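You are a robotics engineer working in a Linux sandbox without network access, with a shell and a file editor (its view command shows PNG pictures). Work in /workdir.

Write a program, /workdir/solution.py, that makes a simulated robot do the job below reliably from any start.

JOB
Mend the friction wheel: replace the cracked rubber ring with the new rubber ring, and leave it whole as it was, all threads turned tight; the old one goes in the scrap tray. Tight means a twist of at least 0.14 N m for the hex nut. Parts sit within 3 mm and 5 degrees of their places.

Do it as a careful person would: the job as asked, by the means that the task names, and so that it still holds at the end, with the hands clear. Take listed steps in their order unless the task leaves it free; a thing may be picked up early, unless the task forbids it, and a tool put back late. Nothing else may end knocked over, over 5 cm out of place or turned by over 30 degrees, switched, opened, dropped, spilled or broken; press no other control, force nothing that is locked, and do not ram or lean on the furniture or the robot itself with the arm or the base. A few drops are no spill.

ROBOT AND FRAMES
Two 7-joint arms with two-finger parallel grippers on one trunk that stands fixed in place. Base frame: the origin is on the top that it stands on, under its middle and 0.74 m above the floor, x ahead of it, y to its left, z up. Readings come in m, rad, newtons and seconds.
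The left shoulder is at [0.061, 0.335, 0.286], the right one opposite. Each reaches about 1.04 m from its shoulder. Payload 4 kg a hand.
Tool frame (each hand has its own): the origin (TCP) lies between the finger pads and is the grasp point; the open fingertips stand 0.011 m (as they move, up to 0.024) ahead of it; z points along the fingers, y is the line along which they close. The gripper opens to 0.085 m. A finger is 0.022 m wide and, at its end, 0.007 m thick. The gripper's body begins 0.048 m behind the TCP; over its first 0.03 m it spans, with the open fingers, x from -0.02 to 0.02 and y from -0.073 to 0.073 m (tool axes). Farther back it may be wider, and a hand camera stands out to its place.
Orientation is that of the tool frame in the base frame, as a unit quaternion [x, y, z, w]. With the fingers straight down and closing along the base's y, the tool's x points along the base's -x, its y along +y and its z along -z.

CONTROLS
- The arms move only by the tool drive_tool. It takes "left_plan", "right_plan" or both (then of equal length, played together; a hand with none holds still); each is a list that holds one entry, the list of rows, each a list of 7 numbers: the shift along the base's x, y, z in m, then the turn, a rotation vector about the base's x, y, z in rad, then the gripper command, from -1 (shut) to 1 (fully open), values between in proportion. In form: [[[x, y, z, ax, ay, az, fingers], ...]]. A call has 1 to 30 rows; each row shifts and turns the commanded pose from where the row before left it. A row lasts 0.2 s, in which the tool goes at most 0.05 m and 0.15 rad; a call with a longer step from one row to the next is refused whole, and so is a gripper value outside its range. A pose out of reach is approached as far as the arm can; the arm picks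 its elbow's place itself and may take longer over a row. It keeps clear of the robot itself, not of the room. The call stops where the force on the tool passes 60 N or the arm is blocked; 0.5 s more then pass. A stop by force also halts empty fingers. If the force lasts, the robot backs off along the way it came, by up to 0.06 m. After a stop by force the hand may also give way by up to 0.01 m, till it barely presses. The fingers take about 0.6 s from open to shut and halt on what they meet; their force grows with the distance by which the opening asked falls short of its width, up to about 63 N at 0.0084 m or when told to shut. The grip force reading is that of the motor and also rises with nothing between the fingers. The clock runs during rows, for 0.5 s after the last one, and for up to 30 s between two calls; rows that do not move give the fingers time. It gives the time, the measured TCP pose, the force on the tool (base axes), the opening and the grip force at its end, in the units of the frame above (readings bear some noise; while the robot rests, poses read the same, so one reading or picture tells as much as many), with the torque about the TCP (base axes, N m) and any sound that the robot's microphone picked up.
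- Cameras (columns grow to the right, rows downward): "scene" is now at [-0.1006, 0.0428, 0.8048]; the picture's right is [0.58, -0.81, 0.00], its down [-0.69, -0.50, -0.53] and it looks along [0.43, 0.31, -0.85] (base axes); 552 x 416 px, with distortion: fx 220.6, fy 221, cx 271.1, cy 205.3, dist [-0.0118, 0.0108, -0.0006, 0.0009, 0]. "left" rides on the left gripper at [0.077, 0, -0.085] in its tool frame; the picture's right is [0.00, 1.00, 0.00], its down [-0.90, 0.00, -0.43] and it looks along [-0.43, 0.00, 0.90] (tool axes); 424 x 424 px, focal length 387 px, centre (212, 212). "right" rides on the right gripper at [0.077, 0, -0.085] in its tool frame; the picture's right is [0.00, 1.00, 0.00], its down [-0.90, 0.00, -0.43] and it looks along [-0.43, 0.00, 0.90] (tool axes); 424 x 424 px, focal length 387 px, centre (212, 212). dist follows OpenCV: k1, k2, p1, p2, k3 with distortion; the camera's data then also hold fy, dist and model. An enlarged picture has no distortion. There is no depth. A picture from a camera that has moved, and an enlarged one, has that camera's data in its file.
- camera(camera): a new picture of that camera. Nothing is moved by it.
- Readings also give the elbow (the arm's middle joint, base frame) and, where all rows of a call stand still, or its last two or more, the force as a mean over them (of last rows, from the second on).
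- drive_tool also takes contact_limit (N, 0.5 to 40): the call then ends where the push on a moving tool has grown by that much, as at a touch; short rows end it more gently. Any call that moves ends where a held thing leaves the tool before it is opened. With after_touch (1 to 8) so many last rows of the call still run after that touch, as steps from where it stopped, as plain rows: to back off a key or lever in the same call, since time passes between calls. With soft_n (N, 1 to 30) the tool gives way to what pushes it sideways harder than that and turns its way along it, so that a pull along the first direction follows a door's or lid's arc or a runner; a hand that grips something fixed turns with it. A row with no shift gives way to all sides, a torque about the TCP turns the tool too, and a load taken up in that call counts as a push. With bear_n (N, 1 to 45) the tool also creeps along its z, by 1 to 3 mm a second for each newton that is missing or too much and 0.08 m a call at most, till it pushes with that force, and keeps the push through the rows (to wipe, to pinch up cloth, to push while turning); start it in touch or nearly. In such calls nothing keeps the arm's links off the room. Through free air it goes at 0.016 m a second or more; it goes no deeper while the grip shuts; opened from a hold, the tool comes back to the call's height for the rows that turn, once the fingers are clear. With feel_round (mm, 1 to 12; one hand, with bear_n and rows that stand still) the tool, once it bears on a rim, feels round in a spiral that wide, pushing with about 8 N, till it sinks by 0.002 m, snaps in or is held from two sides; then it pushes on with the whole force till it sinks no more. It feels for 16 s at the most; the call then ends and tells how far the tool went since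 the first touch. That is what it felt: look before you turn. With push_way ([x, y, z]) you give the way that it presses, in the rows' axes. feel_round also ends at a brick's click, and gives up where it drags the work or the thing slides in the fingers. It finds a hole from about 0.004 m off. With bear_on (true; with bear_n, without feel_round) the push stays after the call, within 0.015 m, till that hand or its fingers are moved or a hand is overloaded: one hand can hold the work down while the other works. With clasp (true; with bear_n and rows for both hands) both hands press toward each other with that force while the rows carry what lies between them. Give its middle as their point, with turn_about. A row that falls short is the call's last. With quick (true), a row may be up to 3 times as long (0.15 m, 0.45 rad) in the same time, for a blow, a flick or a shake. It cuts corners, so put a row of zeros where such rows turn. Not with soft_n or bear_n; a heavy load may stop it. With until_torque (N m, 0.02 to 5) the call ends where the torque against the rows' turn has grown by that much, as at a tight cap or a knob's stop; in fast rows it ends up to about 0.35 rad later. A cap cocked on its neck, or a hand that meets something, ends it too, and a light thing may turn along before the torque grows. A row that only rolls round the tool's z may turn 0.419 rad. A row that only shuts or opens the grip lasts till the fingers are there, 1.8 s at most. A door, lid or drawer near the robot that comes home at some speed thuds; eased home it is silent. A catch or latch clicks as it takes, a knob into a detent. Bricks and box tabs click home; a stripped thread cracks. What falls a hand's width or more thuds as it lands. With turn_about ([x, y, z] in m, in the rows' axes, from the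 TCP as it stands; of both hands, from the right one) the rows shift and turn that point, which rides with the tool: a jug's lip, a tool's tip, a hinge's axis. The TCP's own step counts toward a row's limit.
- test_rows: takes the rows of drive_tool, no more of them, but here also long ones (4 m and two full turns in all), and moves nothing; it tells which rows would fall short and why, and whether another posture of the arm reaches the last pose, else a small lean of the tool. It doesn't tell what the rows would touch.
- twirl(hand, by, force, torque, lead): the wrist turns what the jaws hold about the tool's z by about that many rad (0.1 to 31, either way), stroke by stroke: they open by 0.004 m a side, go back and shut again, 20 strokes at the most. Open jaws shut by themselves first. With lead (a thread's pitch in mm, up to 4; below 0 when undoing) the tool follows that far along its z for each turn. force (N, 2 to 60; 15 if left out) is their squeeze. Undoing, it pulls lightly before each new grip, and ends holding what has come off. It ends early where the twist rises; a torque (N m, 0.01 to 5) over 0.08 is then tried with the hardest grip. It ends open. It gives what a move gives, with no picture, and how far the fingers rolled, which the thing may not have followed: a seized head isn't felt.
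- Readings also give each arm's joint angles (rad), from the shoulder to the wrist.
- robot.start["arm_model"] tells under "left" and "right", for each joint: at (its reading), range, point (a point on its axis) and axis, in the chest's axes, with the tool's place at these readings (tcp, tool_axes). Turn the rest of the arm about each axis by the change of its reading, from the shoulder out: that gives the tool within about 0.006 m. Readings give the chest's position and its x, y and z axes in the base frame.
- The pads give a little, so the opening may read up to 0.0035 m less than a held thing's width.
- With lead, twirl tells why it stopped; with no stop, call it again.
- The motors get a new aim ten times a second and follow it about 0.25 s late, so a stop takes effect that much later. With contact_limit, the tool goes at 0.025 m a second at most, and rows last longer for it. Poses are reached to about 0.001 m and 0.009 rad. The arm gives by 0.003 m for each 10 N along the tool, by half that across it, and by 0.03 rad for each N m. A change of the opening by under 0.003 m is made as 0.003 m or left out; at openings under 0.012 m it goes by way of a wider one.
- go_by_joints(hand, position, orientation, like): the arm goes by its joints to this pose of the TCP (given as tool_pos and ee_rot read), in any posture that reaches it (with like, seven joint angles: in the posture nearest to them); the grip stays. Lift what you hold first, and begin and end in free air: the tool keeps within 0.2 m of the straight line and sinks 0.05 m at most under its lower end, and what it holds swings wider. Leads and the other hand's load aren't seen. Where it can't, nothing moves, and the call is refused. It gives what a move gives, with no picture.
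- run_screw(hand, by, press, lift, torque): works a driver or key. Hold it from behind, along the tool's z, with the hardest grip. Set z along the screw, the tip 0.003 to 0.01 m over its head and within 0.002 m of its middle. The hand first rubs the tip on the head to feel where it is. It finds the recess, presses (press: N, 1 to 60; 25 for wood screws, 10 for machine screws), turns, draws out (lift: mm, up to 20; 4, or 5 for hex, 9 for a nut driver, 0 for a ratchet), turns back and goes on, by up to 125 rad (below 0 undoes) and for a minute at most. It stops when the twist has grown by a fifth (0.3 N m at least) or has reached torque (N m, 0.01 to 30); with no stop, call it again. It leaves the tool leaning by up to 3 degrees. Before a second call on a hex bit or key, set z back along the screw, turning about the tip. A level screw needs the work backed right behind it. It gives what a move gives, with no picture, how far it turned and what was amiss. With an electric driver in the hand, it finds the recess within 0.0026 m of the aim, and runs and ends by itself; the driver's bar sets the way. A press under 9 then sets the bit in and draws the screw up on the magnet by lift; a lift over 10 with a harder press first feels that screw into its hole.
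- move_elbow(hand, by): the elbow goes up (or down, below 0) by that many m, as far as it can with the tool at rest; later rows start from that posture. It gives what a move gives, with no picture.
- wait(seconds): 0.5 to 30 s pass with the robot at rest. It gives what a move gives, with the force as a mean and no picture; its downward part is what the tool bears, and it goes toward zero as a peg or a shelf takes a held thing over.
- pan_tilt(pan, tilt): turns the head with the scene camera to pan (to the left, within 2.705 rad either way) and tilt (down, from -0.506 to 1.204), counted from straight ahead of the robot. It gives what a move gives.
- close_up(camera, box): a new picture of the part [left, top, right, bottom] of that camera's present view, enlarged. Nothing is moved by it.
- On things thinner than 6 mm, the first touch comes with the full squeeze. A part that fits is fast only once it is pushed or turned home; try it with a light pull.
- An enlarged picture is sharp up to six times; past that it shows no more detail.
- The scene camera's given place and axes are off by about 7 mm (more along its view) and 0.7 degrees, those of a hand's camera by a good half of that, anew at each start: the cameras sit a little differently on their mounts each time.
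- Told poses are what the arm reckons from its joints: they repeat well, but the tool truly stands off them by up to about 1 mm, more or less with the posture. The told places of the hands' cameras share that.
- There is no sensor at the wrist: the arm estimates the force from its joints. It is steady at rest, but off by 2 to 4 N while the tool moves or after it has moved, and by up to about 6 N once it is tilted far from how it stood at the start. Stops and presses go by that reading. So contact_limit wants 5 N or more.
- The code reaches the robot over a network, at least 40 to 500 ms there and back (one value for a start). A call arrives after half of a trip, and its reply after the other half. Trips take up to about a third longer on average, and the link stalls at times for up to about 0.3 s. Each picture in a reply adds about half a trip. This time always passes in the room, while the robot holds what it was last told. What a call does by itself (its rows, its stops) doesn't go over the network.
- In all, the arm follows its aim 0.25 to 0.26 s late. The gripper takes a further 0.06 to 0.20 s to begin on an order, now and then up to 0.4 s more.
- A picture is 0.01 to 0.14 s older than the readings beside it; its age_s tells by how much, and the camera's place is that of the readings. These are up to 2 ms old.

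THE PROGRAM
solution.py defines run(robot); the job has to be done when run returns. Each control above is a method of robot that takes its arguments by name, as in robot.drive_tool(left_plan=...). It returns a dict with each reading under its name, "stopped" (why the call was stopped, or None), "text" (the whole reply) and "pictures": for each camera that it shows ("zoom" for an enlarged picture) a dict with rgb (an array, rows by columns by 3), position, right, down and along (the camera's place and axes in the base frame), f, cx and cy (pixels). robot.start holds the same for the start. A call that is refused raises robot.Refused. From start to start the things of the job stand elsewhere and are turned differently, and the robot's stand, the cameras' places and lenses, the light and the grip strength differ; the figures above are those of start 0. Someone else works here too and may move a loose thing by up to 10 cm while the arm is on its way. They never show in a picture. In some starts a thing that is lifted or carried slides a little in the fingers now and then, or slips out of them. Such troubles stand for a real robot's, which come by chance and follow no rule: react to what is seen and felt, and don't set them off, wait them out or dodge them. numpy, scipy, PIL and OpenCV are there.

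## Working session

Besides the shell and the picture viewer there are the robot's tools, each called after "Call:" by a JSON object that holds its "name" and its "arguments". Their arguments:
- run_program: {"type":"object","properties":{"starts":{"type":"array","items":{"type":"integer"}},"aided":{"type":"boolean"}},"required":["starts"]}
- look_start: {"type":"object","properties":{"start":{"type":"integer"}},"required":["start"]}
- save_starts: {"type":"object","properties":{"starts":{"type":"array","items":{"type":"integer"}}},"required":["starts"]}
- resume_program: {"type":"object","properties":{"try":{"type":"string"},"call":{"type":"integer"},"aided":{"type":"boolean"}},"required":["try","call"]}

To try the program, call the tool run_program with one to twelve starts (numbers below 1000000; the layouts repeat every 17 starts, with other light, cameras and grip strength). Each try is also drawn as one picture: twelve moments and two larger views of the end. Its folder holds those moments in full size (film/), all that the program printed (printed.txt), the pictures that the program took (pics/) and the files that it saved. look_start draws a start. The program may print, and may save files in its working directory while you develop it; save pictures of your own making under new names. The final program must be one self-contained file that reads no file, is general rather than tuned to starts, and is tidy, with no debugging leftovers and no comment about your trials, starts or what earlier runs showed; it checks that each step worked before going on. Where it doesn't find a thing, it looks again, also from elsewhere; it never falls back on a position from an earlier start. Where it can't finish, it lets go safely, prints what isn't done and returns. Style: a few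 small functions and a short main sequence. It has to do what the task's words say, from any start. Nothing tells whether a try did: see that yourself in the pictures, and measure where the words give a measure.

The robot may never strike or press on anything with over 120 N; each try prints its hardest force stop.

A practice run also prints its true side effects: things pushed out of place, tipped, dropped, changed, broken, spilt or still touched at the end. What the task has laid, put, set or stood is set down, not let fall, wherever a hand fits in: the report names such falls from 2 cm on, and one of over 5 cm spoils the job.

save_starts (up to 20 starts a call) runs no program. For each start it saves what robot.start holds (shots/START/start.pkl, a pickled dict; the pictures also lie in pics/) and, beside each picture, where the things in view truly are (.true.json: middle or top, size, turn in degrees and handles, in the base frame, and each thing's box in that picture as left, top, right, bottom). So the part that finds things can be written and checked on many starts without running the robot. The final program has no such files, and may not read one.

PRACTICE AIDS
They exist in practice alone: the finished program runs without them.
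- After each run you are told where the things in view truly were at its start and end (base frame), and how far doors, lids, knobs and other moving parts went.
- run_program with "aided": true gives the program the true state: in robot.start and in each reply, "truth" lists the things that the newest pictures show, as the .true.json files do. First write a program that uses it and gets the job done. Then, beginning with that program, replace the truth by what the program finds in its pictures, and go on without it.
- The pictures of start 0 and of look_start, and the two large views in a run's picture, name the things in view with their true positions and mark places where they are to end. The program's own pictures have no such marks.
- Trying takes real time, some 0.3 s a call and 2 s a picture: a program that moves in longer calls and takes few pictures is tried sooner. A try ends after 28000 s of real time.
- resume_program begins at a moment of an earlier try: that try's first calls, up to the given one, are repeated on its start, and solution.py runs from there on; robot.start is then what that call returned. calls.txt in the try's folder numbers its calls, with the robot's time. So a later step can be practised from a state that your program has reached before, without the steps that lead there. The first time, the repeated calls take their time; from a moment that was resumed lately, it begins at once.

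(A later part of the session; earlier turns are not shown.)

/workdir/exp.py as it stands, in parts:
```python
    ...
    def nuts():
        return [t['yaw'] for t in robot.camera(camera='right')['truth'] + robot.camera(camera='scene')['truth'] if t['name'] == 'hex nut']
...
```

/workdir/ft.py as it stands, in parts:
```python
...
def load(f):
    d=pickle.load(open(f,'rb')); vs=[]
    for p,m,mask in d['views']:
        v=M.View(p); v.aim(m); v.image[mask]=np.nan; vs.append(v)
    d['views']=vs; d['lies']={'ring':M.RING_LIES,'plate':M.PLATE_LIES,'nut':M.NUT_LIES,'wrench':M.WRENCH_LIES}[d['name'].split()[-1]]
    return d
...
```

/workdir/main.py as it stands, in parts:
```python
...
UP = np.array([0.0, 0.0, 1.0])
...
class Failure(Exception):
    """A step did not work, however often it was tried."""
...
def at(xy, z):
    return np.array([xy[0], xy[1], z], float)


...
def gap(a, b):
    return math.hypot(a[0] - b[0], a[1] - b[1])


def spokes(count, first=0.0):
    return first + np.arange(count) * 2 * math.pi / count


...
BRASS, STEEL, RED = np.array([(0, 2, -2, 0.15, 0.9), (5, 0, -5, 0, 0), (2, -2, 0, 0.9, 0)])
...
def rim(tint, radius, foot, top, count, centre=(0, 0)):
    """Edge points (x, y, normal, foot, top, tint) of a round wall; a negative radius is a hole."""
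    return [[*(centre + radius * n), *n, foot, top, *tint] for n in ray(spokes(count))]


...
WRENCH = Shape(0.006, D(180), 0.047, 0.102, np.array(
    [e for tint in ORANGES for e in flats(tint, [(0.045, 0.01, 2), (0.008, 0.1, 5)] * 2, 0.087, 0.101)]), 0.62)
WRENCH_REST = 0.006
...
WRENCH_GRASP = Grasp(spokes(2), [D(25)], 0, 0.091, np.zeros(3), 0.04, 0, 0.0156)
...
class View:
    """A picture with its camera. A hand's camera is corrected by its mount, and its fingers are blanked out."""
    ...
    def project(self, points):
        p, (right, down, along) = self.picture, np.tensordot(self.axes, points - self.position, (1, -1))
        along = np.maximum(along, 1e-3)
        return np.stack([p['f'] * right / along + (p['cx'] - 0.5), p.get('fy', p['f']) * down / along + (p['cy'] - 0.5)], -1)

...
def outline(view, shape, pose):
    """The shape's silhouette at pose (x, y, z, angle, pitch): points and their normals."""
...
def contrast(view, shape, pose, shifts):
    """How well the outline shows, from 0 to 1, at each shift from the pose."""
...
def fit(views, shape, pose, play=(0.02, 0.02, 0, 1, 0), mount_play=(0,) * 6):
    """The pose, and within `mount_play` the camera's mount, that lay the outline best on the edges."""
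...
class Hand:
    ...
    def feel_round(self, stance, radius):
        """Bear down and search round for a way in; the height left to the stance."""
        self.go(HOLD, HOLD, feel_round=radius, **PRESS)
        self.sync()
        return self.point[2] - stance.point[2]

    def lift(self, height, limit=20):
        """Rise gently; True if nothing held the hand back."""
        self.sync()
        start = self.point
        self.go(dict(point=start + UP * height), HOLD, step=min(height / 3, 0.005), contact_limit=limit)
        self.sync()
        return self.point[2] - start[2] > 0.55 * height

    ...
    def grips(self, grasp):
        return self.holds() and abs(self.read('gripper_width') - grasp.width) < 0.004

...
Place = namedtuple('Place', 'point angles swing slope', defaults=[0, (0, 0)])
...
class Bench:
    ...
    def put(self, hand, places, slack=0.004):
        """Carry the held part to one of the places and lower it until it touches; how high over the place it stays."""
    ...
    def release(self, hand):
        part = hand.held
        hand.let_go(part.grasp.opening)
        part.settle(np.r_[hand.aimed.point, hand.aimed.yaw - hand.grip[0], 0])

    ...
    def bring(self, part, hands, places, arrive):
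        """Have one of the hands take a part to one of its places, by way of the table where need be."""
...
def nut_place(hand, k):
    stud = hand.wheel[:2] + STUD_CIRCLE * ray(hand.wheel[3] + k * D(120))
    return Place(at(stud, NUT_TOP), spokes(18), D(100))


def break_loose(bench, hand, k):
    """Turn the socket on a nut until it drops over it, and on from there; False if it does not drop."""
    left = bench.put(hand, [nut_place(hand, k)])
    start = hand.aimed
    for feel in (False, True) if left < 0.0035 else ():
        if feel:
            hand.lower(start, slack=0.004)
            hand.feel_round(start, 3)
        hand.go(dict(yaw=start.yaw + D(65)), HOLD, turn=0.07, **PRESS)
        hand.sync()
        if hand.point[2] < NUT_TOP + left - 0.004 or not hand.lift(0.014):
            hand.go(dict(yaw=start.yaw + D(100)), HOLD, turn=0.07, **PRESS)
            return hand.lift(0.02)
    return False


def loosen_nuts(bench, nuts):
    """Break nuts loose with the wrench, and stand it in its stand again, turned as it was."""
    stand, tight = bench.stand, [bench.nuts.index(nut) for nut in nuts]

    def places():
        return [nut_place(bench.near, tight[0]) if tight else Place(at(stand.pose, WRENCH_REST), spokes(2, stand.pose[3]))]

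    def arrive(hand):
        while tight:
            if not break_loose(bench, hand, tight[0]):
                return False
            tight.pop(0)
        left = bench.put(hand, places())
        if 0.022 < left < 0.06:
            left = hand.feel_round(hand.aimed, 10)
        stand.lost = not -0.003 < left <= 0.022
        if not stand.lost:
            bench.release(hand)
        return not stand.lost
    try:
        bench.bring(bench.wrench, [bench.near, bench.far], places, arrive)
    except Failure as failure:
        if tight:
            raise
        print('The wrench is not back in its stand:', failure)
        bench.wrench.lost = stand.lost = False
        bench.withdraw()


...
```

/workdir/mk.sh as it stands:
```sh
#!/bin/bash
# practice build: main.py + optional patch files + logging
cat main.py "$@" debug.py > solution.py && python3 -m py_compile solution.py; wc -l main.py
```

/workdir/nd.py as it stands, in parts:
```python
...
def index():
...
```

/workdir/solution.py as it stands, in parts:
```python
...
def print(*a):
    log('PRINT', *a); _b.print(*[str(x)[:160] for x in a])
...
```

View /workdir/runs/059_start354/film.png

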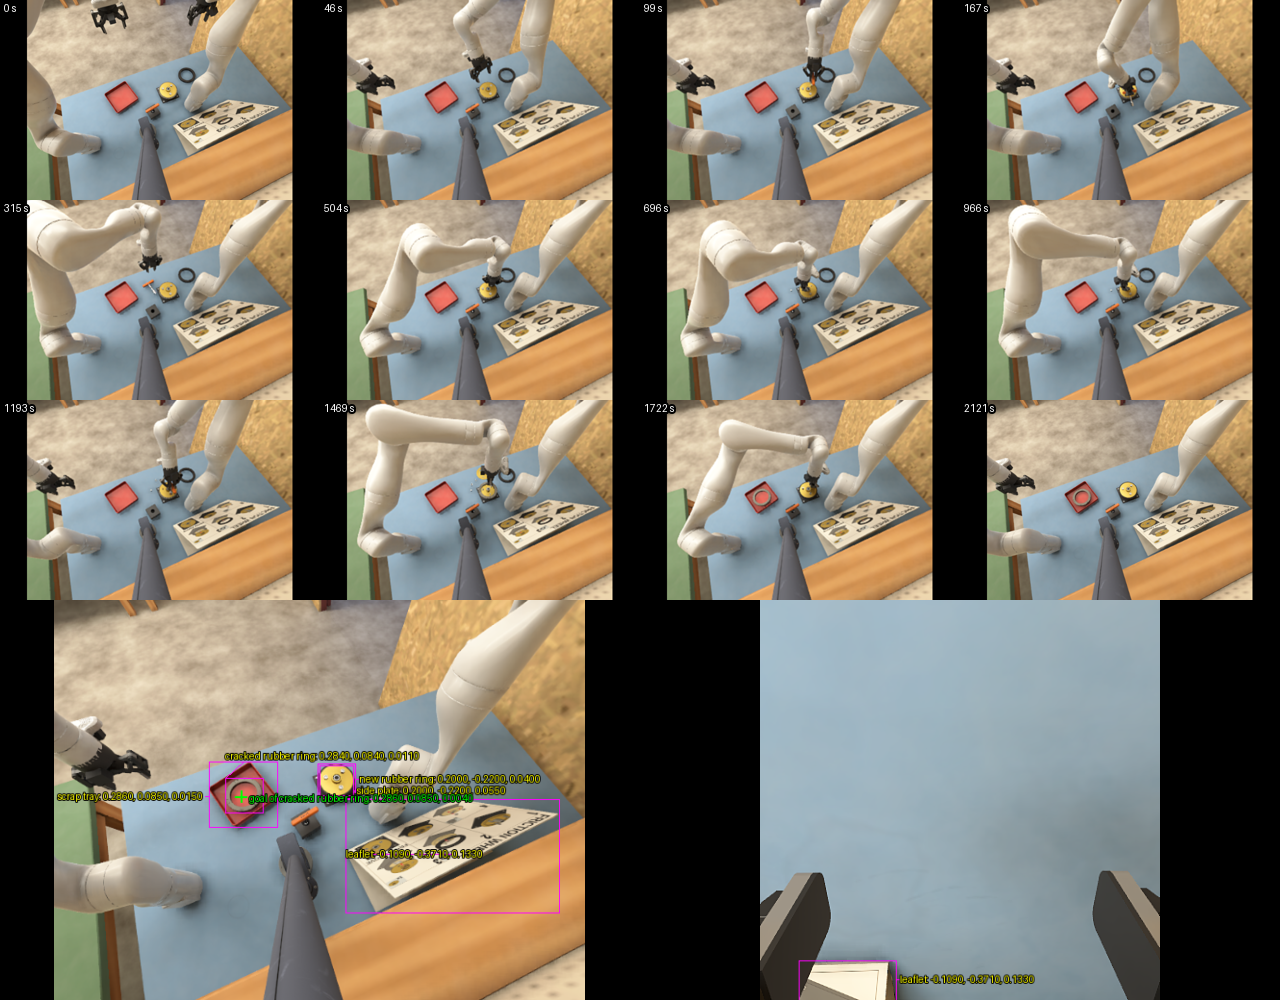

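```bash
cd /workdir && sed -n 48,75p runs/059_start354/log.txt | cut -c1-200; echo; sed -n 48,100p runs/059_start356/log.txt | cut -c1-190
```

```text
   #37 drive r t=61 tip [ 0.1048 -0.0742  0.0062] y100 l25 w0.0156 g56 F [2 1 1] q [ 1.   0.7 -0.8 -0.4]  
   #38 drive r t=63 tip [ 0.1049 -0.0748  0.0364] y100 l25 w0.0156 g57 F [ 2 -1 -3] q [ 0.9  0.7 -0.9 -0.3] contact_limit=20 
<< take  right wrench 3.1416 0.4363 [ 0.1084 -0.082   0.006 ] y99 l25 -> True
>> break_loose  right 0 t=63
   #40 drive r t=68 tip [ 0.2178 -0.2511  0.0909] y-20 l25 w0.0156 g56 F [ 0  3 -2] q [-0.2  0.2 -0.4 -0.4]  
   #41 drive r t=70 tip [ 0.216  -0.2519  0.0599] y-20 l25 w0.0156 g56 F [1 1 0] q [-0.2  0.3 -0.4 -0.4] contact_limit=7 stopped in row 10 (right hand): the force on the tool changed by as mu
<< put  right  -> -0.0001
   #42 drive r t=74 tip [ 0.2165 -0.2514  0.0586] y45 l25 w0.0156 g56 F [1 1 3] q [ 0.1  0.4 -0.6 -0.1] bear_n=8 
   #43 drive r t=76 tip [ 0.217  -0.2516  0.0714] y45 l25 w0.0156 g57 F [ 1  2 -3] q [ 0.1  0.3 -0.6 -0.1] contact_limit=20 
   #44 drive r t=82 tip [ 0.2163 -0.2497  0.0588] y-20 l25 w0.0156 g57 F [ 2  1 -1] q [-0.2  0.3 -0.4 -0.4] contact_limit=7 stopped in row 27 (right hand): the force on the tool changed by as mu
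   #45 drive r t=99 tip [ 0.2161 -0.2504  0.0578] y-20 l25 w0.0156 g57 F [4 3 6] q [-0.2  0.3 -0.3 -0.4] feel_round=3 bear_n=8 
   #46 drive r t=103 tip [ 0.2171 -0.2526  0.0499] y44 l25 w0.0156 g56 F [ 4  1 10] q [ 0.2  0.4 -0.6 -0.2] bear_n=8 
   #47 drive r t=106 tip [ 0.2182 -0.2526  0.0495] y80 l25 w0.0156 g57 F [3 2 5] q [ 0.3  0.4 -0.7  0.1] bear_n=8 
   #48 drive r t=108 tip [ 0.214  -0.2532  0.0668] y80 l25 w0.0156 g56 F [ 0  0 -2] q [ 0.3  0.3 -0.7  0.1] contact_limit=20 
<< break_loose  right 0 -> True
>> break_loose  right 1 t=108
   #50 drive r t=111 tip [ 0.2177 -0.1909  0.0909] y0 l25 w0.0161 g57 F [ 1  0 -2] q [ 0.1  0.3 -0.4 -0.5]  
   #51 drive r t=113 tip [ 0.2161 -0.191   0.0674] y0 l25 w0.0161 g57 F [2 2 1] q [ 0.1  0.3 -0.4 -0.5] contact_limit=7 stopped in row 9 (right hand): the force on the tool changed by as muc
   #52 drive r t=114 tip [ 0.2161 -0.1909  0.07  ] y0 l25 w0.0161 g57 F [ 0  1 -4] q [ 0.1  0.3 -0.4 -0.5]  
   #53 drive r t=116 tip [ 0.2168 -0.192   0.0673] y-0 l25 w0.0161 g57 F [0 0 0] q [ 0.1  0.3 -0.4 -0.5] contact_limit=7 stopped in row 5 (right hand): the force on the tool changed by as muc
   #54 drive r t=116 tip [ 0.217  -0.191   0.0706] y-0 l25 w0.0161 g57 F [ 2  2 -2] q [ 0.1  0.3 -0.4 -0.5]  
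<< put  right  -> 0.0073
<< break_loose  right 1 -> False
   #55 drive r t=118 tip [ 0.2173 -0.1914  0.09  ] y-0 l25 w0.0161 g57 F [ 0  2 -2] q [ 0.1  0.3 -0.4 -0.5] contact_limit=20 
>> set_aside  right  t=118
<< spots wrench ['right'] 6 [ 0.3  -0.12  0.  ]
   #57 drive r t=122 tip [ 0.3    -0.1197  0.0908] y90 l25 w0.0161 g56 F [ 0  0 -1] q [ 0.5  0.5 -0.7  0.2]  
   #58 drive r t=127 tip [ 0.3001 -0.1198  0.0075] y90 l25 w0.0161 g56 F [0 0 2] q [ 0.5  0.7 -0.6  0. ] contact_limit=7 stopped in row 21 (right hand): the force on the tool changed by as mu

   #37 drive r t=62 tip [0.1336 0.0094 0.0355] y101 l25 w0.0157 g75 F [-1  0 -1] q [ 1.3  0.6 -0.3  0.1] contact_limit=20 
<< take  right wrench 3.1416 0.4363 [0.1271 0.0111 0.006 ] y100 l25 -> True
>> break_loose  right 0 t=62
   #39 drive r t=67 tip [ 0.2176 -0.2512  0.0906] y-20 l25 w0.0157 g74 F [ 0  1 -3] q [ 0.4  0.2  0.3 -0.3]  
   #40 drive r t=70 tip [ 0.2192 -0.2526  0.0602] y-20 l25 w0.0157 g75 F [ 1  0 -1] q [ 0.4  0.3  0.4 -0.2] contact_limit=7 stopped in row 11 (right hand): the force on the tool changed by a
<< put  right  -> 0.0002
   #41 drive r t=74 tip [ 0.2215 -0.2508  0.0606] y45 l24 w0.0157 g74 F [2 1 8] q [0.6 0.3 0.1 0.2] bear_n=8 
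   #42 drive r t=76 tip [ 0.2189 -0.253   0.0717] y45 l25 w0.0157 g74 F [ 0  0 -2] q [0.7 0.3 0.1 0.2] contact_limit=20 
   #43 drive r t=82 tip [ 0.2191 -0.252   0.0604] y-19 l25 w0.0157 g74 F [ 1 -1 -1] q [ 0.4  0.3  0.3 -0.2] contact_limit=7 stopped in row 27 (right hand): the force on the tool changed by a
   #44 drive r t=89 tip [ 0.2261 -0.2564  0.0604] y-20 l24 w0.0157 g75 F [2 3 5] q [ 0.4  0.3  0.3 -0.2] feel_round=3 bear_n=8 
   #45 drive r t=93 tip [ 0.2278 -0.2559  0.0608] y45 l24 w0.0157 g75 F [2 2 7] q [0.6 0.3 0.  0.1] bear_n=8 
   #46 drive r t=94 tip [ 0.2252 -0.2579  0.0721] y44 l24 w0.0157 g75 F [-2  0 -2] q [0.6 0.3 0.  0.2] contact_limit=20 
<< break_loose  right 0 -> False
   #47 drive r t=96 tip [ 0.2254 -0.258   0.0925] y44 l24 w0.0157 g75 F [ 0  1 -3] q [0.6 0.2 0.  0.2] contact_limit=20 
>> set_aside  right  t=96
<< spots wrench ['right'] 6 [ 0.34 -0.18  0.  ]
   #49 drive r t=100 tip [ 0.3401 -0.1797  0.0918] y120 l25 w0.0157 g75 F [-1  1 -1] q [ 0.7  0.3 -0.2  0.8]  
   #50 drive r t=105 tip [ 0.3399 -0.1795  0.0056] y120 l25 w0.0157 g75 F [-1  0  1] q [ 0.8  0.5 -0.2  0.6] contact_limit=7 stopped in row 21 (right hand): the force on the tool changed by 
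   #51 drive r t=106 tip [ 0.3397 -0.1808  0.0084] y120 l25 w0.0157 g74 F [ 1 -1 -1] q [ 0.8  0.5 -0.2  0.6]  
   #52 drive r t=107 tip [ 0.3405 -0.1789  0.0055] y120 l25 w0.0157 g75 F [-1  0  2] q [ 0.8  0.5 -0.2  0.6] contact_limit=7 stopped in row 5 (right hand): the force on the tool changed by a
   #53 drive r t=108 tip [ 0.3406 -0.1792  0.0086] y120 l25 w0.0157 g75 F [0 0 0] q [ 0.8  0.5 -0.2  0.6]  
<< put  right  -> 0.0055
   #54 drive r t=110 tip [ 0.345  -0.1881  0.1267] y120 l25 w0.0403 g0 F [-1  1 -1] q [ 0.7  0.4 -0.2  0.7]  
<< release  right -> None
   #55 camera right
<< sight  wrench  -> False
<< set_aside  right  -> None
>> search  wrench t=110
>> park  right t=110
   #56 drive r t=116 tip [ 0.242  -0.6462  0.1699] y0 l0 w0.0851 g0 F [ 1  1 -1] q [-0.6  0.3  0.5  1.2]  
<< park  right -> None
   #58 drive l t=121 tip [ 0.34   -0.1793  0.1928] y-121 l0 w0.0851 g0 F [-2 -1  2] q [1.1 0.7 0.  1.1]  
   #59 camera left
   #61 drive l t=126 tip [ 0.3397 -0.18    0.1935] y-2 l-0 w0.0851 g0 F [-1  0  2] q [ 1.3  0.7  0.5 -0.8]  
   #62 camera left
FALLEN 1 wrench lie0 far 0.18 [ 0.2639 -0.2429  0.0466] [-83.   0.] 0s []
FALLEN 2 wrench lie1 far 0.33 [ 0.2516 -0.1684  0.0368] [-82. -13.] 20s []
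FALLEN 3 wrench lie2 far 0.61 [ 0.3534 -0.2031  0.0094] [120. -23.] 11s []
   #64 drive l t=160 tip [ 0.3537 -0.2038  0.1543] y-121 l-0 w0.0851 g0 F [0 0 2] q [1.1 0.8 0.  1.1]  
   #65 camera left
   #67 drive l t=165 tip [ 0.3534 -0.2041  0.1538] y-1 l-0 w0.0851 g0 F [-1  0  3] q [ 1.3  0.8  0.5 -0.8]  
   #68 camera left
FALLEN 4 wrench lie0 close 0.23 [ 0.3129 -0.1788  0.0479] [46.  0.] 0s []
FALLEN 5 wrench lie1 close 0.31 [ 0.3551 -0.2027  0.0126] [122. -22.] 5s []
FALLEN 6 wrench lie2 close 0.65 [ 0.353  -0.2028  0.0084] [120. -23.] 3s []
<< search  wrench -> None
<< spots wrench ['left', 'right', 'left'] 6 [ 0.34 -0.18  0.  ]
<< choose_grip  left wrench  -> (3.1416 0.4363 [ 0.353  -0.2028  0.0084] y-60 l-42)
>> take  left wrench 3.1416 0.4363 [ 0.353  -0.2028  0.0084] y-60 l-42 t=165
   #71 drive l t=177 tip [ 0.3218 -0.1488  0.1353] y-60 l-42 w0.0403 g0 F [ 0 -2  1] q [ 1.2  0.4  0.2 -0.2]  
   #72 drive l t=182 tip [ 0.3533 -0.2026  0.0009] y-59 l-41 w0.0403 g0 F [ 0 -2  0] q [ 1.2  0.8  0.2 -0.2] contact_limit=7 
   #73 drive l t=184 tip [ 0.353  -0.203   0.0027] y-59 l-42 w0.0157 g74 F [ 0 -2 -1] q [ 1.2  0.8  0.2 -0.2]  
   #74 drive l t=186 tip [ 0.3538 -0.2024  0.0334] y-59 l-42 w0.0157 g75 F [ 1 -1 -2] q [ 1.2  0.7  0.2 -0.2] contact_limit=20 
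```

```bash
cd /workdir && for d in runs/040_* runs/041_* runs/055_* runs/056_* runs/059_*; do echo -n "$(basename $d) "; awk '/>> break_loose/{f=1} f&&/<< put/{printf "%s ", $NF; f=0} /<< break_loose/{printf "%s| ", substr($NF,1,1)} />> set_aside/&&!n{s++} />> bring  first nut/{n=1} END{print " asides:", s+0}' $d/log.txt; done
```

```text
040_start300 0.0038 F| -0.0004 T| -0.0006 T| -0.0003 T|  asides: 0
040_start301 -0.0015 T| -0.0012 T| 0.0039 F| 0.0001 T|  asides: 0
040_start302 -0.0001 T| -0.0010 T| -0.0001 T|  asides: 0
040_start303 0.0039 F| -0.0003 T| -0.0001 T| -0.0002 T|  asides: 0
040_start304 -0.0000 T| -0.0000 T| -0.0001 T|  asides: 0
040_start305 -0.0005 T| -0.0002 T| -0.0003 T|  asides: 0
040_start306 -0.0014 T| 0.0000 T| -0.0013 T|  asides: 0
040_start307 -0.0002 T| -0.0013 T| -0.0006 T|  asides: 0
040_start308 0.0000 T| 0.0000 T| -0.0002 T|  asides: 0
040_start309 0.0000 T| -0.0002 T| -0.0002 T|  asides: 0
040_start310 -0.0002 T| -0.0002 T| -0.0002 T|  asides: 0
040_start312 -0.0016 T| -0.0016 T| -0.0013 T|  asides: 0
041_start313 -0.0003 T| -0.0003 T| -0.0015 T|  asides: 0
041_start314 -0.0001 T| -0.0000 T| -0.0001 T|  asides: 0
041_start315 0.0002 T| 0.0001 T| 0.0001 T|  asides: 0
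041_start316 -0.0011 T| -0.0008 T| -0.0011 T|  asides: 1
041_start317 -0.0001 T| 0.0001 T| -0.0001 T|  asides: 0
041_start318 0.0001 T| 0.0031 T| 0.0086 F|  asides: 1
041_start319 -0.0002 T| 0.0001 T| -0.0002 T|  asides: 0
041_start320 0.0000 T| -0.0012 T| -0.0013 T|  asides: 0
041_start321 0.0042 F| 0.0001 T| -0.0004 T| -0.0000 T|  asides: 0
041_start322 -0.0002 T| -0.0004 T| -0.0002 T|  asides: 0
041_start323 -0.0001 T| 0.0000 T| 0.0000 T|  asides: 0
041_start324 0.0000 T| -0.0001 T| -0.0002 T|  asides: 0
055_start325 0.0000 T| -0.0003 F| -0.0001 T| -0.0001 T|  asides: 1
055_start326 -0.0002 T| -0.0016 T| -0.0017 T|  asides: 0
055_start327 0.0132 F| -0.0003 T| -0.0001 T| 0.0000 T|  asides: 1
055_start328 -0.0001 T| -0.0001 T| -0.0001 T|  asides: 0
055_start329 -0.0003 T| 0.0001 T| 0.0026 T|  asides: 13
055_start330 -0.0000 T| -0.0004 T| -0.0001 T|  asides: 0
055_start331 0.0000 T| 0.0000 T| 0.0000 T|  asides: 0
055_start332 0.0026 T| 0.0026 T| 0.0024 T|  asides: 0
055_start333 -0.0012 T| -0.0011 T| -0.0010 T|  asides: 1
055_start334 0.0030 T| 0.0015 T| 0.0027 T|  asides: 0
055_start335 0.0001 T| 0.0002 T| 0.0001 T|  asides: 0
055_start336 -0.0011 T| -0.0012 T| -0.0011 T|  asides: 0
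056_start337 0.0001 T| 0.0063 F| -0.0001 F| 0.0000 T| -0.0003 T|  asides: 2
056_start338 0.0000 T| -0.0002 T| -0.0002 T|  asides: 0
056_start339 0.0000 T| -0.0002 T| 0.0002 T|  asides: 0
056_start340 -0.0017 T| -0.0002 T| -0.0015 T|  asides: 0
056_start341 -0.0002 T| 0.0000 T| -0.0001 T|  asides: 0
056_start342 -0.0011 T| -0.0014 T| -0.0014 T|  asides: 0
056_start343 0.0000 T| -0.0003 T| -0.0001 T|  asides: 0
056_start344 -0.0002 T| 0.0000 T| -0.0003 T|  asides: 0
056_start345 -0.0001 T| -0.0002 T| -0.0002 T|  asides: 0
056_start346 -0.0012 T| -0.0012 T| -0.0012 T|  asides: 0
056_start363 -0.0010 T| -0.0010 T| -0.0004 T|  asides: 0
056_start380 -0.0017 T| 0.0000 T| -0.0013 T|  asides: 0
059_start347 0.0001 T| -0.0000 T| -0.0001 T|  asides: 0
059_start348 0.0000 T| -0.0000 T| 0.0000 T|  asides: 0
059_start349 0.0049 F| -0.0002 T| -0.0003 T| -0.0001 T|  asides: 1
059_start350 -0.0003 T| -0.0004 T| -0.0002 T|  asides: 0
059_start351 -0.0003 T| -0.0003 T| -0.0004 T|  asides: 0
059_start352 0.0001 T| 0.0002 T| 0.0001 T|  asides: 0
059_start353 -0.0011 T| -0.0013 T| -0.0011 T|  asides: 0
059_start354 -0.0001 T| 0.0073 F| -0.0027 T| -0.0047 T| -0.0001 T| -0.0000 T|  asides: 3
059_start355 0.0002 T| -0.0004 T| -0.0004 T|  asides: 0
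059_start356 0.0002 F| -0.0001 T| 0.0037 F| 0.0063 F| -0.0002 T| -0.0001 T|  asides: 5
059_start357 -0.0001 T| -0.0001 T| -0.0000 T|  asides: 0
059_start358 -0.0001 T| -0.0002 T| -0.0000 T|  asides: 0
```

```bash
cd /workdir && sed -n 44,54p runs/059_start356/calls.txt | cut -c1-200; cat r337.py; for r in 059_start356 059_start354 059_start349 055_start327 056_start337 041_start318 055_start325 041_start316 055_start333; do echo == $r; grep -A3 ">> set_aside" runs/$r/log.txt | grep -A2 "spots wrench" | grep drive | grep -v contact_limit | cut -c1-120; done
```

```text
44 88.9 s drive_tool
45 93.1 s drive_tool
46 94.5 s drive_tool
47 96.4 s drive_tool
48 96.5 s test_rows
49 100.0 s drive_tool
50 104.8 s drive_tool
51 105.7 s drive_tool
52 107.3 s drive_tool
53 108.1 s drive_tool
54 110.3 s drive_tool


def take_the_wheel_apart(bench):
    bench.far.wheel[3] = D(-60); bench.find_seats()
    for nut, xy in zip(bench.nuts, ((0.26, -0.119), (0.3186, -0.181), (0.205, -0.224))):
        nut.settle(np.r_[xy, 0, 0, 0])
    bench.stand.pose = bench.wrench.pose * (1, 1, 0, 1, 0)
    bench.nuts[2].lost = True
    lay_aside(bench, bench.nuts[2])
    raise Failure('ENOUGH')
_sv = Bench.survey
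def _sv1(s):
    h = s.hands[0]; h.go(dict(point=h.point + UP * 0.08))
    s.robot.start['pictures']['scene'] = s.robot.camera(camera='scene')['pictures']['scene']
    _sv(s)
Bench.survey = _sv1
== 059_start356
   #49 drive r t=100 tip [ 0.3401 -0.1797  0.0918] y120 l25 w0.0157 g75 F [-1  1 -1] q [ 0.7  0.3 -0.2  0.8]  
   #77 drive l t=191 tip [ 0.3425 -0.176   0.0879] y-120 l25 w0.0157 g75 F [1 0 2] q [ 1.1  1.  -0.4  0.7]  
   #115 drive r t=276 tip [ 0.3401 -0.179   0.0913] y120 l25 w0.0157 g75 F [ 0  0 -3] q [ 0.6  0.3 -0.3  0.8]  
   #137 drive r t=312 tip [ 0.3396 -0.1807  0.0913] y120 l25 w0.0160 g74 F [-2  0  0] q [ 0.6  0.3 -0.4  0.8]  
   #172 drive l t=414 tip [ 0.3428 -0.175   0.0894] y-120 l25 w0.0157 g75 F [ 2 -1  0] q [ 1.   1.1 -0.8  0.6]  
== 059_start354
   #57 drive r t=122 tip [ 0.3    -0.1197  0.0908] y90 l25 w0.0161 g56 F [ 0  0 -1] q [ 0.5  0.5 -0.7  0.2]  
   #88 drive r t=182 tip [ 0.3    -0.1197  0.0904] y90 l25 w0.0240 g57 F [ 0  0 -2] q [ 0.5  0.5 -0.6  0.2]  
   #162 drive l t=389 tip [ 0.3399 -0.1803  0.0916] y-90 l-70 w0.0088 g57 F [ 0  0 -2] q [ 0.7  0.8  0.2 -0.2]  
== 059_start349
   #46 drive r t=81 tip [ 0.3403 -0.2392  0.0914] y89 l25 w0.0160 g66 F [ 0 -1  0] q [0.7 0.3 0.1 0.7]  
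== 055_start327
   #47 drive r t=88 tip [ 0.3597 -0.2193  0.0911] y120 l25 w0.0160 g65 F [-1  1 -1] q [ 0.6  0.3 -0.1  0.9]  
== 056_start337
   #54 drive r t=100 tip [ 0.3393 -0.1596  0.0908] y120 l25 w0.0161 g57 F [-2 -1 -3] q [ 0.7  0.3 -0.3  0.8]  
   #82 drive r t=160 tip [ 0.3397 -0.1597  0.0915] y120 l25 w0.0161 g57 F [ 0 -1 -2] q [ 0.6  0.3 -0.4  0.8]  
== 041_start318
   #76 drive r t=189 tip [ 0.32   -0.1399  0.091 ] y90 l25 w0.0158 g62 F [-1  1 -1] q [ 0.6  0.5 -0.4  0.4]  
== 055_start325
   #62 drive r t=173 tip [ 0.3591 -0.2997  0.0914] y90 l25 w0.0157 g75 F [ 0 -1  0] q [ 0.2  0.3 -0.4  0.7]  
== 041_start316
   #54 drive r t=104 tip [0.2796 0.0003 0.0624] y60 l25 w0.0157 g60 F [ 1  1 -1] q [ 0.6  0.8 -0.6 -0.3]  
== 055_start333
   #54 drive r t=117 tip [ 0.2808 -0.0001  0.063 ] y60 l25 w0.0156 g61 F [-1  0  0] q [ 0.7  0.8 -0.6 -0.3]  
```

```bash
cd /workdir && cat > probe.py <<'E'
import pickle
def run(robot):
    r = robot.camera(camera='right')
    s = robot.camera(camera='scene')
    pickle.dump(dict(state={k: v for k, v in robot.start.items() if k.startswith('right')}, pic=r['pictures']['right'], truth=r.get('truth', []) + s.get('truth', [])), open('held.pkl', 'wb'))
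    print([t for t in r.get('truth', []) + s.get('truth', []) if 'socket' in t['name']])
E
cp probe.py solution.py
```

```text
(no output)
```

Call:
{"name": "resume_program", "arguments": {"try": "runs/059_start356", "call": 49, "aided": true}}

```text
start 356: the program ran to its end; ended at 100 s after 2 calls; force stops 0; side effects: fw wrench is still touched; picture: runs/060_start356/film.png
truly, at the start (base frame, m): new rubber ring middle [0.217, -0.371, 0.007], turned -150.0 degrees; side plate middle [0.2, -0.22, 0.056], turned 90.0 degrees; cracked rubber ring middle [0.2, -0.22, 0.04], turned 90.0 degrees; scrap top [0.31, 0.041, 0.004], turned 84.0 degrees; scrap tray middle [0.31, 0.041, 0.015], turned 84.0 degrees; socket wrench middle [0.133, 0.011, 0.057], turned 101.0 degrees
truly, at the end (base frame, m): new rubber ring middle [0.217, -0.371, 0.007], turned -150.0 degrees; side plate middle [0.2, -0.22, 0.056], turned 90.0 degrees; cracked rubber ring middle [0.2, -0.22, 0.04], turned 90.0 degrees; scrap top [0.31, 0.041, 0.004], turned 84.0 degrees; socket wrench middle [0.339, -0.178, 0.138], turned 120.0 degrees; scrap tray middle [0.31, 0.041, 0.015], turned 84.0 degrees; wrench stand middle [0.133, 0.011, 0.019], turned 101.0 degrees
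[{'name': 'socket wrench', 'centre': [0.339, -0.178, 0.138], 'size': [0.09, 0.02, 0.102], 'yaw': 120.0, 'tilt': 8, 'foot_top_z': [0.081, 0.194], 'handles': [[0.336, -0.173, 0.179]]}, {'name': 'socket wrench', 'centre': [0.339, -0.178, 0.138], 'size': [0.09, 0.02, 0.102], 'yaw': 120.0, 'tilt': 8, 'foot_top_z': [0.081, 0.194], 'handles': [[0.337, -0.173, 0.179]]}]
```

Call:
{"name": "resume_program", "arguments": {"try": "runs/059_start354", "call": 57, "aided": true}}

```text
start 354: the program ran to its end; ended at 122 s after 2 calls; force stops 0; side effects: fw wrench is still touched; picture: runs/061_start354/film.png
truly, at the start (base frame, m): new rubber ring middle [0.275, -0.407, 0.007], turned 164.0 degrees; side plate middle [0.2, -0.22, 0.056], turned 90.0 degrees; cracked rubber ring middle [0.2, -0.22, 0.04], turned 90.0 degrees; scrap top [0.286, 0.085, 0.004], turned 106.0 degrees; scrap tray middle [0.286, 0.085, 0.015], turned 106.0 degrees
truly, at the end (base frame, m): new rubber ring middle [0.275, -0.407, 0.007], turned 164.0 degrees; side plate middle [0.2, -0.22, 0.056], turned 90.0 degrees; hex nut middle [0.165, -0.22, 0.055], turned 90.0 degrees; hex nut middle [0.217, -0.25, 0.055], turned -160.0 degrees; hex nut middle [0.218, -0.19, 0.055], turned 90.0 degrees; cracked rubber ring middle [0.2, -0.22, 0.04], turned 90.0 degrees; scrap top [0.286, 0.085, 0.004], turned 106.0 degrees; socket wrench middle [0.299, -0.12, 0.135], turned 90.0 degrees; wrench stand middle [0.106, -0.073, 0.019], turned 100.0 degrees; scrap tray middle [0.286, 0.085, 0.015], turned 106.0 degrees
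[{'name': 'socket wrench', 'centre': [0.299, -0.12, 0.135], 'size': [0.09, 0.02, 0.102], 'yaw': 90.0, 'tilt': 4, 'foot_top_z': [0.081, 0.19], 'handles': [[0.299, -0.116, 0.177]]}, {'name': 'socket wrench', 'centre': [0.299, -0.12, 0.135], 'size': [0.09, 0.02, 0.102], 'yaw': 90.0, 'tilt': 4, 'foot_top_z': [0.081, 0.19], 'handles': [[0.299, -0.116, 0.177]]}]
```

Call:
{"name": "resume_program", "arguments": {"try": "runs/059_start356", "call": 137, "aided": true}}

```text
start 356: the program ran to its end; ended at 312 s after 2 calls; force stops 0; side effects: none; picture: runs/062_start356/film.png
truly, at the start (base frame, m): new rubber ring middle [0.217, -0.371, 0.007], turned -150.0 degrees; side plate middle [0.2, -0.22, 0.056], turned 90.0 degrees; cracked rubber ring middle [0.2, -0.22, 0.04], turned 90.0 degrees; scrap top [0.31, 0.041, 0.004], turned 84.0 degrees; scrap tray middle [0.31, 0.041, 0.015], turned 84.0 degrees; socket wrench middle [0.133, 0.011, 0.057], turned 101.0 degrees
truly, at the end (base frame, m): new rubber ring middle [0.217, -0.371, 0.007], turned -150.0 degrees; side plate middle [0.2, -0.22, 0.056], turned 90.0 degrees; cracked rubber ring middle [0.2, -0.22, 0.04], turned 90.0 degrees; scrap top [0.31, 0.041, 0.004], turned 84.0 degrees; socket wrench middle [0.353, -0.203, 0.028], turned 121.0 degrees; scrap tray middle [0.31, 0.041, 0.015], turned 84.0 degrees; wrench stand middle [0.133, 0.011, 0.019], turned 101.0 degrees
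[{'name': 'socket wrench', 'centre': [0.353, -0.203, 0.028], 'size': [0.09, 0.02, 0.102], 'yaw': 121.0, 'tilt': 67, 'foot_top_z': [-0.033, 0.09], 'handles': [[0.373, -0.236, 0.045]]}, {'name': 'socket wrench', 'centre': [0.353, -0.203, 0.028], 'size': [0.09, 0.02, 0.102], 'yaw': 121.0, 'tilt': 67, 'foot_top_z': [-0.033, 0.09], 'handles': [[0.373, -0.236, 0.045]]}]
```

Call:
{"name": "resume_program", "arguments": {"try": "runs/059_start354", "call": 88, "aided": true}}

```text
start 354: the program ran to its end; ended at 184 s after 2 calls; force stops 0; side effects: none; picture: runs/063_start354/film.png
truly, at the start (base frame, m): new rubber ring middle [0.275, -0.407, 0.007], turned 164.0 degrees; side plate middle [0.2, -0.22, 0.056], turned 90.0 degrees; cracked rubber ring middle [0.2, -0.22, 0.04], turned 90.0 degrees; scrap top [0.286, 0.085, 0.004], turned 106.0 degrees; scrap tray middle [0.286, 0.085, 0.015], turned 106.0 degrees
truly, at the end (base frame, m): new rubber ring middle [0.275, -0.407, 0.007], turned 164.0 degrees; side plate middle [0.2, -0.22, 0.056], turned 90.0 degrees; hex nut middle [0.165, -0.22, 0.055], turned 90.0 degrees; hex nut middle [0.217, -0.25, 0.055], turned -160.0 degrees; hex nut middle [0.218, -0.19, 0.055], turned 90.0 degrees; cracked rubber ring middle [0.2, -0.22, 0.04], turned 90.0 degrees; scrap top [0.286, 0.085, 0.004], turned 106.0 degrees; socket wrench middle [0.246, -0.093, 0.009], turned -99.0 degrees; wrench stand middle [0.106, -0.073, 0.019], turned 100.0 degrees; scrap tray middle [0.286, 0.085, 0.015], turned 106.0 degrees
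[{'name': 'socket wrench', 'centre': [0.246, -0.093, 0.009], 'size': [0.09, 0.02, 0.102], 'yaw': -99.0, 'tilt': 91, 'foot_top_z': [-0.002, 0.02], 'handles': [[0.205, -0.087, 0.008]]}, {'name': 'socket wrench', 'centre': [0.246, -0.093, 0.009], 'size': [0.09, 0.02, 0.102], 'yaw': -99.0, 'tilt': 91, 'foot_top_z': [-0.002, 0.02], 'handles': [[0.205, -0.087, 0.008]]}]
```

Call:
{"name": "resume_program", "arguments": {"try": "runs/055_start327", "call": 47, "aided": true}}

```text
start 327: the program ran to its end; ended at 89 s after 2 calls; force stops 0; side effects: fw wrench is still touched; picture: runs/064_start327/film.png
truly, at the start (base frame, m): new rubber ring middle [0.19, -0.375, 0.007], turned -178.0 degrees; side plate middle [0.2, -0.22, 0.056], turned 90.0 degrees; hex nut middle [0.165, -0.22, 0.055], turned 90.0 degrees; cracked rubber ring middle [0.2, -0.22, 0.04], turned 90.0 degrees; scrap top [0.302, -0.017, 0.004], turned 93.0 degrees; scrap tray middle [0.302, -0.017, 0.015], turned 93.0 degrees
truly, at the end (base frame, m): new rubber ring middle [0.19, -0.375, 0.007], turned -178.0 degrees; side plate middle [0.2, -0.22, 0.056], turned 90.0 degrees; hex nut middle [0.165, -0.22, 0.055], turned 91.0 degrees; cracked rubber ring middle [0.2, -0.22, 0.04], turned 90.0 degrees; scrap top [0.302, -0.017, 0.004], turned 93.0 degrees; socket wrench middle [0.358, -0.216, 0.129], turned 120.0 degrees; scrap tray middle [0.302, -0.017, 0.015], turned 93.0 degrees; wrench stand middle [0.074, -0.152, 0.019], turned 92.0 degrees
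[{'name': 'socket wrench', 'centre': [0.358, -0.216, 0.129], 'size': [0.09, 0.02, 0.102], 'yaw': 120.0, 'tilt': 3, 'foot_top_z': [0.075, 0.182], 'handles': [[0.357, -0.214, 0.171]]}, {'name': 'socket wrench', 'centre': [0.358, -0.216, 0.129], 'size': [0.09, 0.02, 0.102], 'yaw': 120.0, 'tilt': 3, 'foot_top_z': [0.075, 0.182], 'handles': [[0.357, -0.214, 0.171]]}]
```

```bash
cd /workdir && python3 - <<'E'
import pickle, numpy as np, cv2
ims=[]
for r in ('060_start356','061_start354','064_start327'):
    d=pickle.load(open(f'runs/{r}/held.pkl','rb')); ims.append(d['pic']['rgb'])
cv2.imwrite('/tmp/m.png', np.hstack(ims)[..., ::-1])
E
```

```text
(no output)
```

View /tmp/m.png

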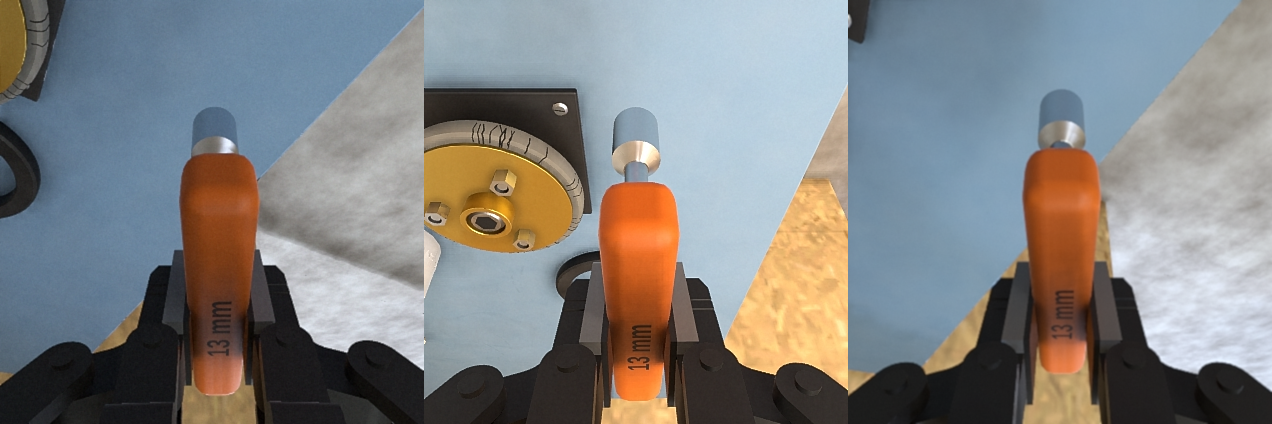

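```bash
cd /workdir && cat > held.py <<'E'
import pickle, sys, numpy as np, cv2
from main import *
np.set_printoptions(precision=4, suppress=True, linewidth=200)
class H:
    def __init__(s, st): s.st = st; s.mount = np.zeros(6)
    def read(s, n): return np.array(s.st['right_' + n])
for grain in (0.003, 0.005):
  for socket in (0, 1):
    print('grain', grain, 'socket', socket); ims = []
    for r in sys.argv[1:]:
        d = pickle.load(open(f'runs/{r}/held.pkl', 'rb')); h = H(d['state']); v = View(d['pic'], h)
        t = [t for t in d['truth'] if 'socket' in t['name']][0]
        pos, rot = h.read('tool_pos'), Rot.from_quat(h.read('ee_rot')); yaw, lean, _ = rot.as_euler('ZYX')
        pose = np.r_[pos - UP * 0.091, yaw, 0]
        edges = list(WRENCH.edges) + (rim(STEEL, 0.01, 0, 0.02, 12) if socket else [])
        shape = WRENCH._replace(grain=grain, edges=np.array(edges), anywhere=bool(socket))
        p = pose
        for _ in range(2): p = fit([v], shape, p, (0.01, 0.01, 0.01, 0, 0.2))
        axis = np.array(t['handles'][0]) - t['centre']; 
        print(r, 'fit', p[:3], 'pitch %.1f' % math.degrees(p[4]), 'handle', p[:3] + Rot.from_euler('ZY', p[3:]).apply((0, 0, 0.092)), '| true', t['handles'][0], t['tilt'], 'score', contrast(v, shape, p, np.zeros((1, 3))))
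        im = d['pic']['rgb'].copy()
        for q in v.project(outline(v, shape, p)[0]): cv2.circle(im, tuple(int(round(x)) for x in q), 2, (0, 255, 0), -1)
        ims.append(im)
cv2.imwrite('/tmp/m.png', np.hstack(ims)[..., ::-1])
E
python3 held.py 060_start356 061_start354 064_start327
```

```text
grain 0.003 socket 0
060_start356 fit [ 0.3402 -0.1794  0.0916] pitch -0.5 handle [ 0.3406 -0.1802  0.1836] | true [0.336, -0.173, 0.179] 8 score [0.0243]
061_start354 fit [ 0.2997 -0.1188  0.0909] pitch -0.9 handle [ 0.2997 -0.1202  0.1829] | true [0.299, -0.116, 0.177] 4 score [0.1002]
064_start327 fit [ 0.3593 -0.2186  0.0919] pitch 0.0 handle [ 0.3592 -0.2186  0.1839] | true [0.357, -0.214, 0.171] 3 score [0.0559]
grain 0.003 socket 1
060_start356 fit [ 0.3415 -0.1778  0.0956] pitch 1.2 handle [ 0.3405 -0.1762  0.1876] | true [0.336, -0.173, 0.179] 8 score [0.1121]
061_start354 fit [ 0.2986 -0.1235  0.0899] pitch -1.2 handle [ 0.2986 -0.1254  0.1819] | true [0.299, -0.116, 0.177] 4 score [0.267]
064_start327 fit [ 0.3537 -0.21    0.1071] pitch 3.3 handle [ 0.3511 -0.2055  0.199 ] | true [0.357, -0.214, 0.171] 3 score [0.0538]
grain 0.005 socket 0
060_start356 fit [ 0.339  -0.1775  0.0875] pitch 3.9 handle [ 0.3359 -0.1721  0.1793] | true [0.336, -0.173, 0.179] 8 score [0.3396]
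061_start354 fit [ 0.2997 -0.1178  0.0899] pitch 2.4 handle [ 0.2997 -0.1139  0.1818] | true [0.299, -0.116, 0.177] 4 score [0.3602]
064_start327 fit [ 0.3592 -0.2184  0.0909] pitch -0.5 handle [ 0.3596 -0.2192  0.1829] | true [0.357, -0.214, 0.171] 3 score [0.0206]
grain 0.005 socket 1
060_start356 fit [ 0.3442 -0.1833  0.0869] pitch -0.6 handle [ 0.3447 -0.1842  0.1789] | true [0.336, -0.173, 0.179] 8 score [0.2028]
061_start354 fit [ 0.2986 -0.1295  0.0879] pitch 0.2 handle [ 0.2986 -0.1292  0.1799] | true [0.299, -0.116, 0.177] 4 score [0.3446]
064_start327 fit [ 0.3491 -0.2023  0.1308] pitch 4.2 handle [ 0.3457 -0.1965  0.2226] | true [0.357, -0.214, 0.171] 3 score [0.0848]
```

View /tmp/m.png

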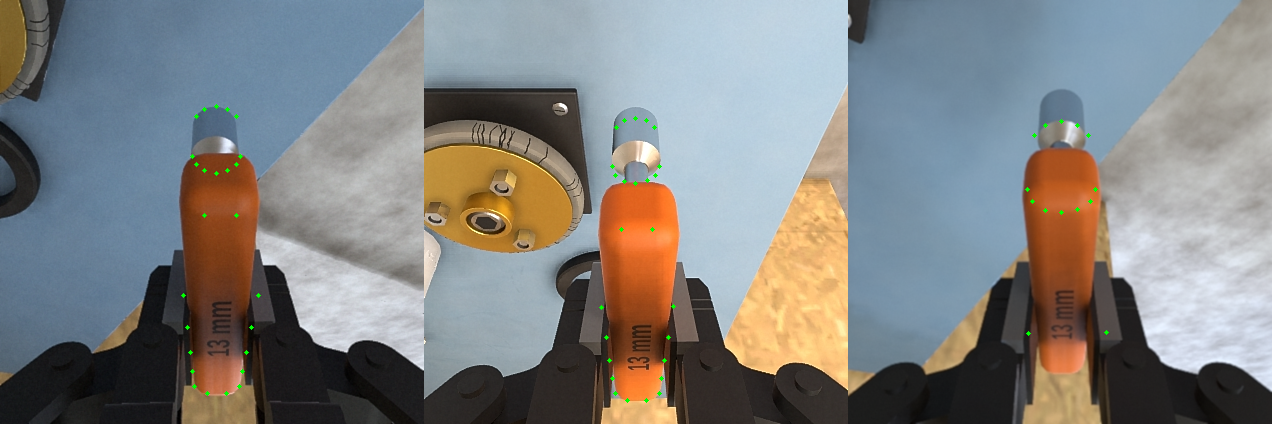

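```bash
cd /workdir && python3 - <<'E'
s=open('main.py').read()
old=s[s.index('def loosen_nuts(bench, nuts):'):s.index('    try:\n        bench.bring(bench.wrench')]
new='''def loosen_nuts(bench, nuts):
    """Break nuts loose with the wrench, and stand it in its stand again, turned as it was.

    If it slides in the fingers on the way, the stand also sets it upright for a new grip.
    """
    stand, tight = bench.stand, [bench.nuts.index(nut) for nut in nuts]

    def in_stand():
        return [Place(at(stand.pose, WRENCH_REST), spokes(2, stand.pose[3]))]

    def places():
        return [nut_place(bench.near, tight[0])] if tight else in_stand()

    def arrive(hand):
        while tight and break_loose(bench, hand, tight[0]):
            tight.pop(0)
        left = bench.put(hand, in_stand())
        if 0.022 < left < 0.06:
            left = hand.feel_round(hand.aimed, 10)
        stand.lost = not -0.003 < left <= 0.022
        if not stand.lost:
            bench.release(hand)
        return not (stand.lost or tight)
'''
s=s.replace(old,new)
s=s.replace('''            return hand.lift(0.02)
    return False


def loosen''','''            return hand.lift(0.02) and hand.grips(WRENCH_GRASP)
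    return False


def loosen''')
open('main.py','w').write(s)
E
grep -n "calibrate\|sight  \(wrench\|scrap\|new\)" runs/059_start356/log.txt | head -8; sed -n 40,50p runs/059_start356/log.txt | cut -c1-200; cp runs/059_start356/table.pkl t356.pkl
```

```text
24:<< calibrate  left -> None [ 0.1988 -0.2209  0.     -1.0505  0.    ] [ 4.7186  1.4112  6.4789 -2.0129  0.8304  0.6621]
36:<< calibrate  right -> None [ 0.2008 -0.2217  0.     -1.0412  0.    ] [-1.9061  0.2348 -1.3204  5.7439 -2.9305 -1.3619]
37:<< sight  scrap tray  -> True [ 0.3014  0.0392  0.     -0.1124  0.    ]
38:<< sight  new ring  -> True [ 0.2101 -0.3647  0.      0.2483  0.    ]
39:<< sight  wrench  -> True [ 0.1271  0.0111  0.006  -1.3884  0.    ]
45:<< sight  wrench  -> True [ 0.1333  0.0093  0.006  -1.3807  0.    ]
73:<< sight  wrench  -> False
123:<< sight  wrench  0.2500 -> True [ 0.34   -0.1803  0.     -5.2394  0.    ]
>> bring  wrench    t=49
<< choose_grip  right wrench  -> (3.1416 0.4363 [0.1271 0.0111 0.006 ] y100 l25)
>> take  right wrench 3.1416 0.4363 [0.1271 0.0111 0.006 ] y100 l25 t=49
   #33 drive r t=54 tip [0.1286 0.0006 0.133 ] y100 l25 w0.0395 g0 F [0 0 0] q [ 1.3  0.6 -0.3  0.1]  
   #34 camera right
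<< sight  wrench  -> True [ 0.1333  0.0093  0.006  -1.3807  0.    ]
   #35 drive r t=58 tip [0.1338 0.009  0.0054] y101 l25 w0.0395 g0 F [-1  0  1] q [ 1.3  0.7 -0.3  0.1] contact_limit=7 
   #36 drive r t=60 tip [0.1339 0.0097 0.0054] y101 l25 w0.0157 g75 F [-1 -1  1] q [ 1.3  0.7 -0.3  0.1]  
   #37 drive r t=62 tip [0.1336 0.0094 0.0355] y101 l25 w0.0157 g75 F [-1  0 -1] q [ 1.3  0.6 -0.3  0.1] contact_limit=20 
<< take  right wrench 3.1416 0.4363 [0.1271 0.0111 0.006 ] y100 l25 -> True
>> break_loose  right 0 t=62
```

```bash
cd /workdir && cat > wr.py <<'E'


def take_the_wheel_apart(bench):
    for _ in range(3):
        loosen_nuts(bench, bench.nuts)
        if bench.wrench.lost or gap(bench.wrench.pose, bench.stand.pose) > 0.01: raise Failure('NOT BACK')
    raise Failure('ENOUGH')
E
./mk.sh wr.py; grep -l "left the tool\|left the hand" runs/0{40,41,55,56,59}_*/log.txt | sed 's/.*start//; s/\/.*//' | tr '\n' ' '
```

```text
1261 main.py
318 321 325 329 337 340 342 349 352 353 354 
```

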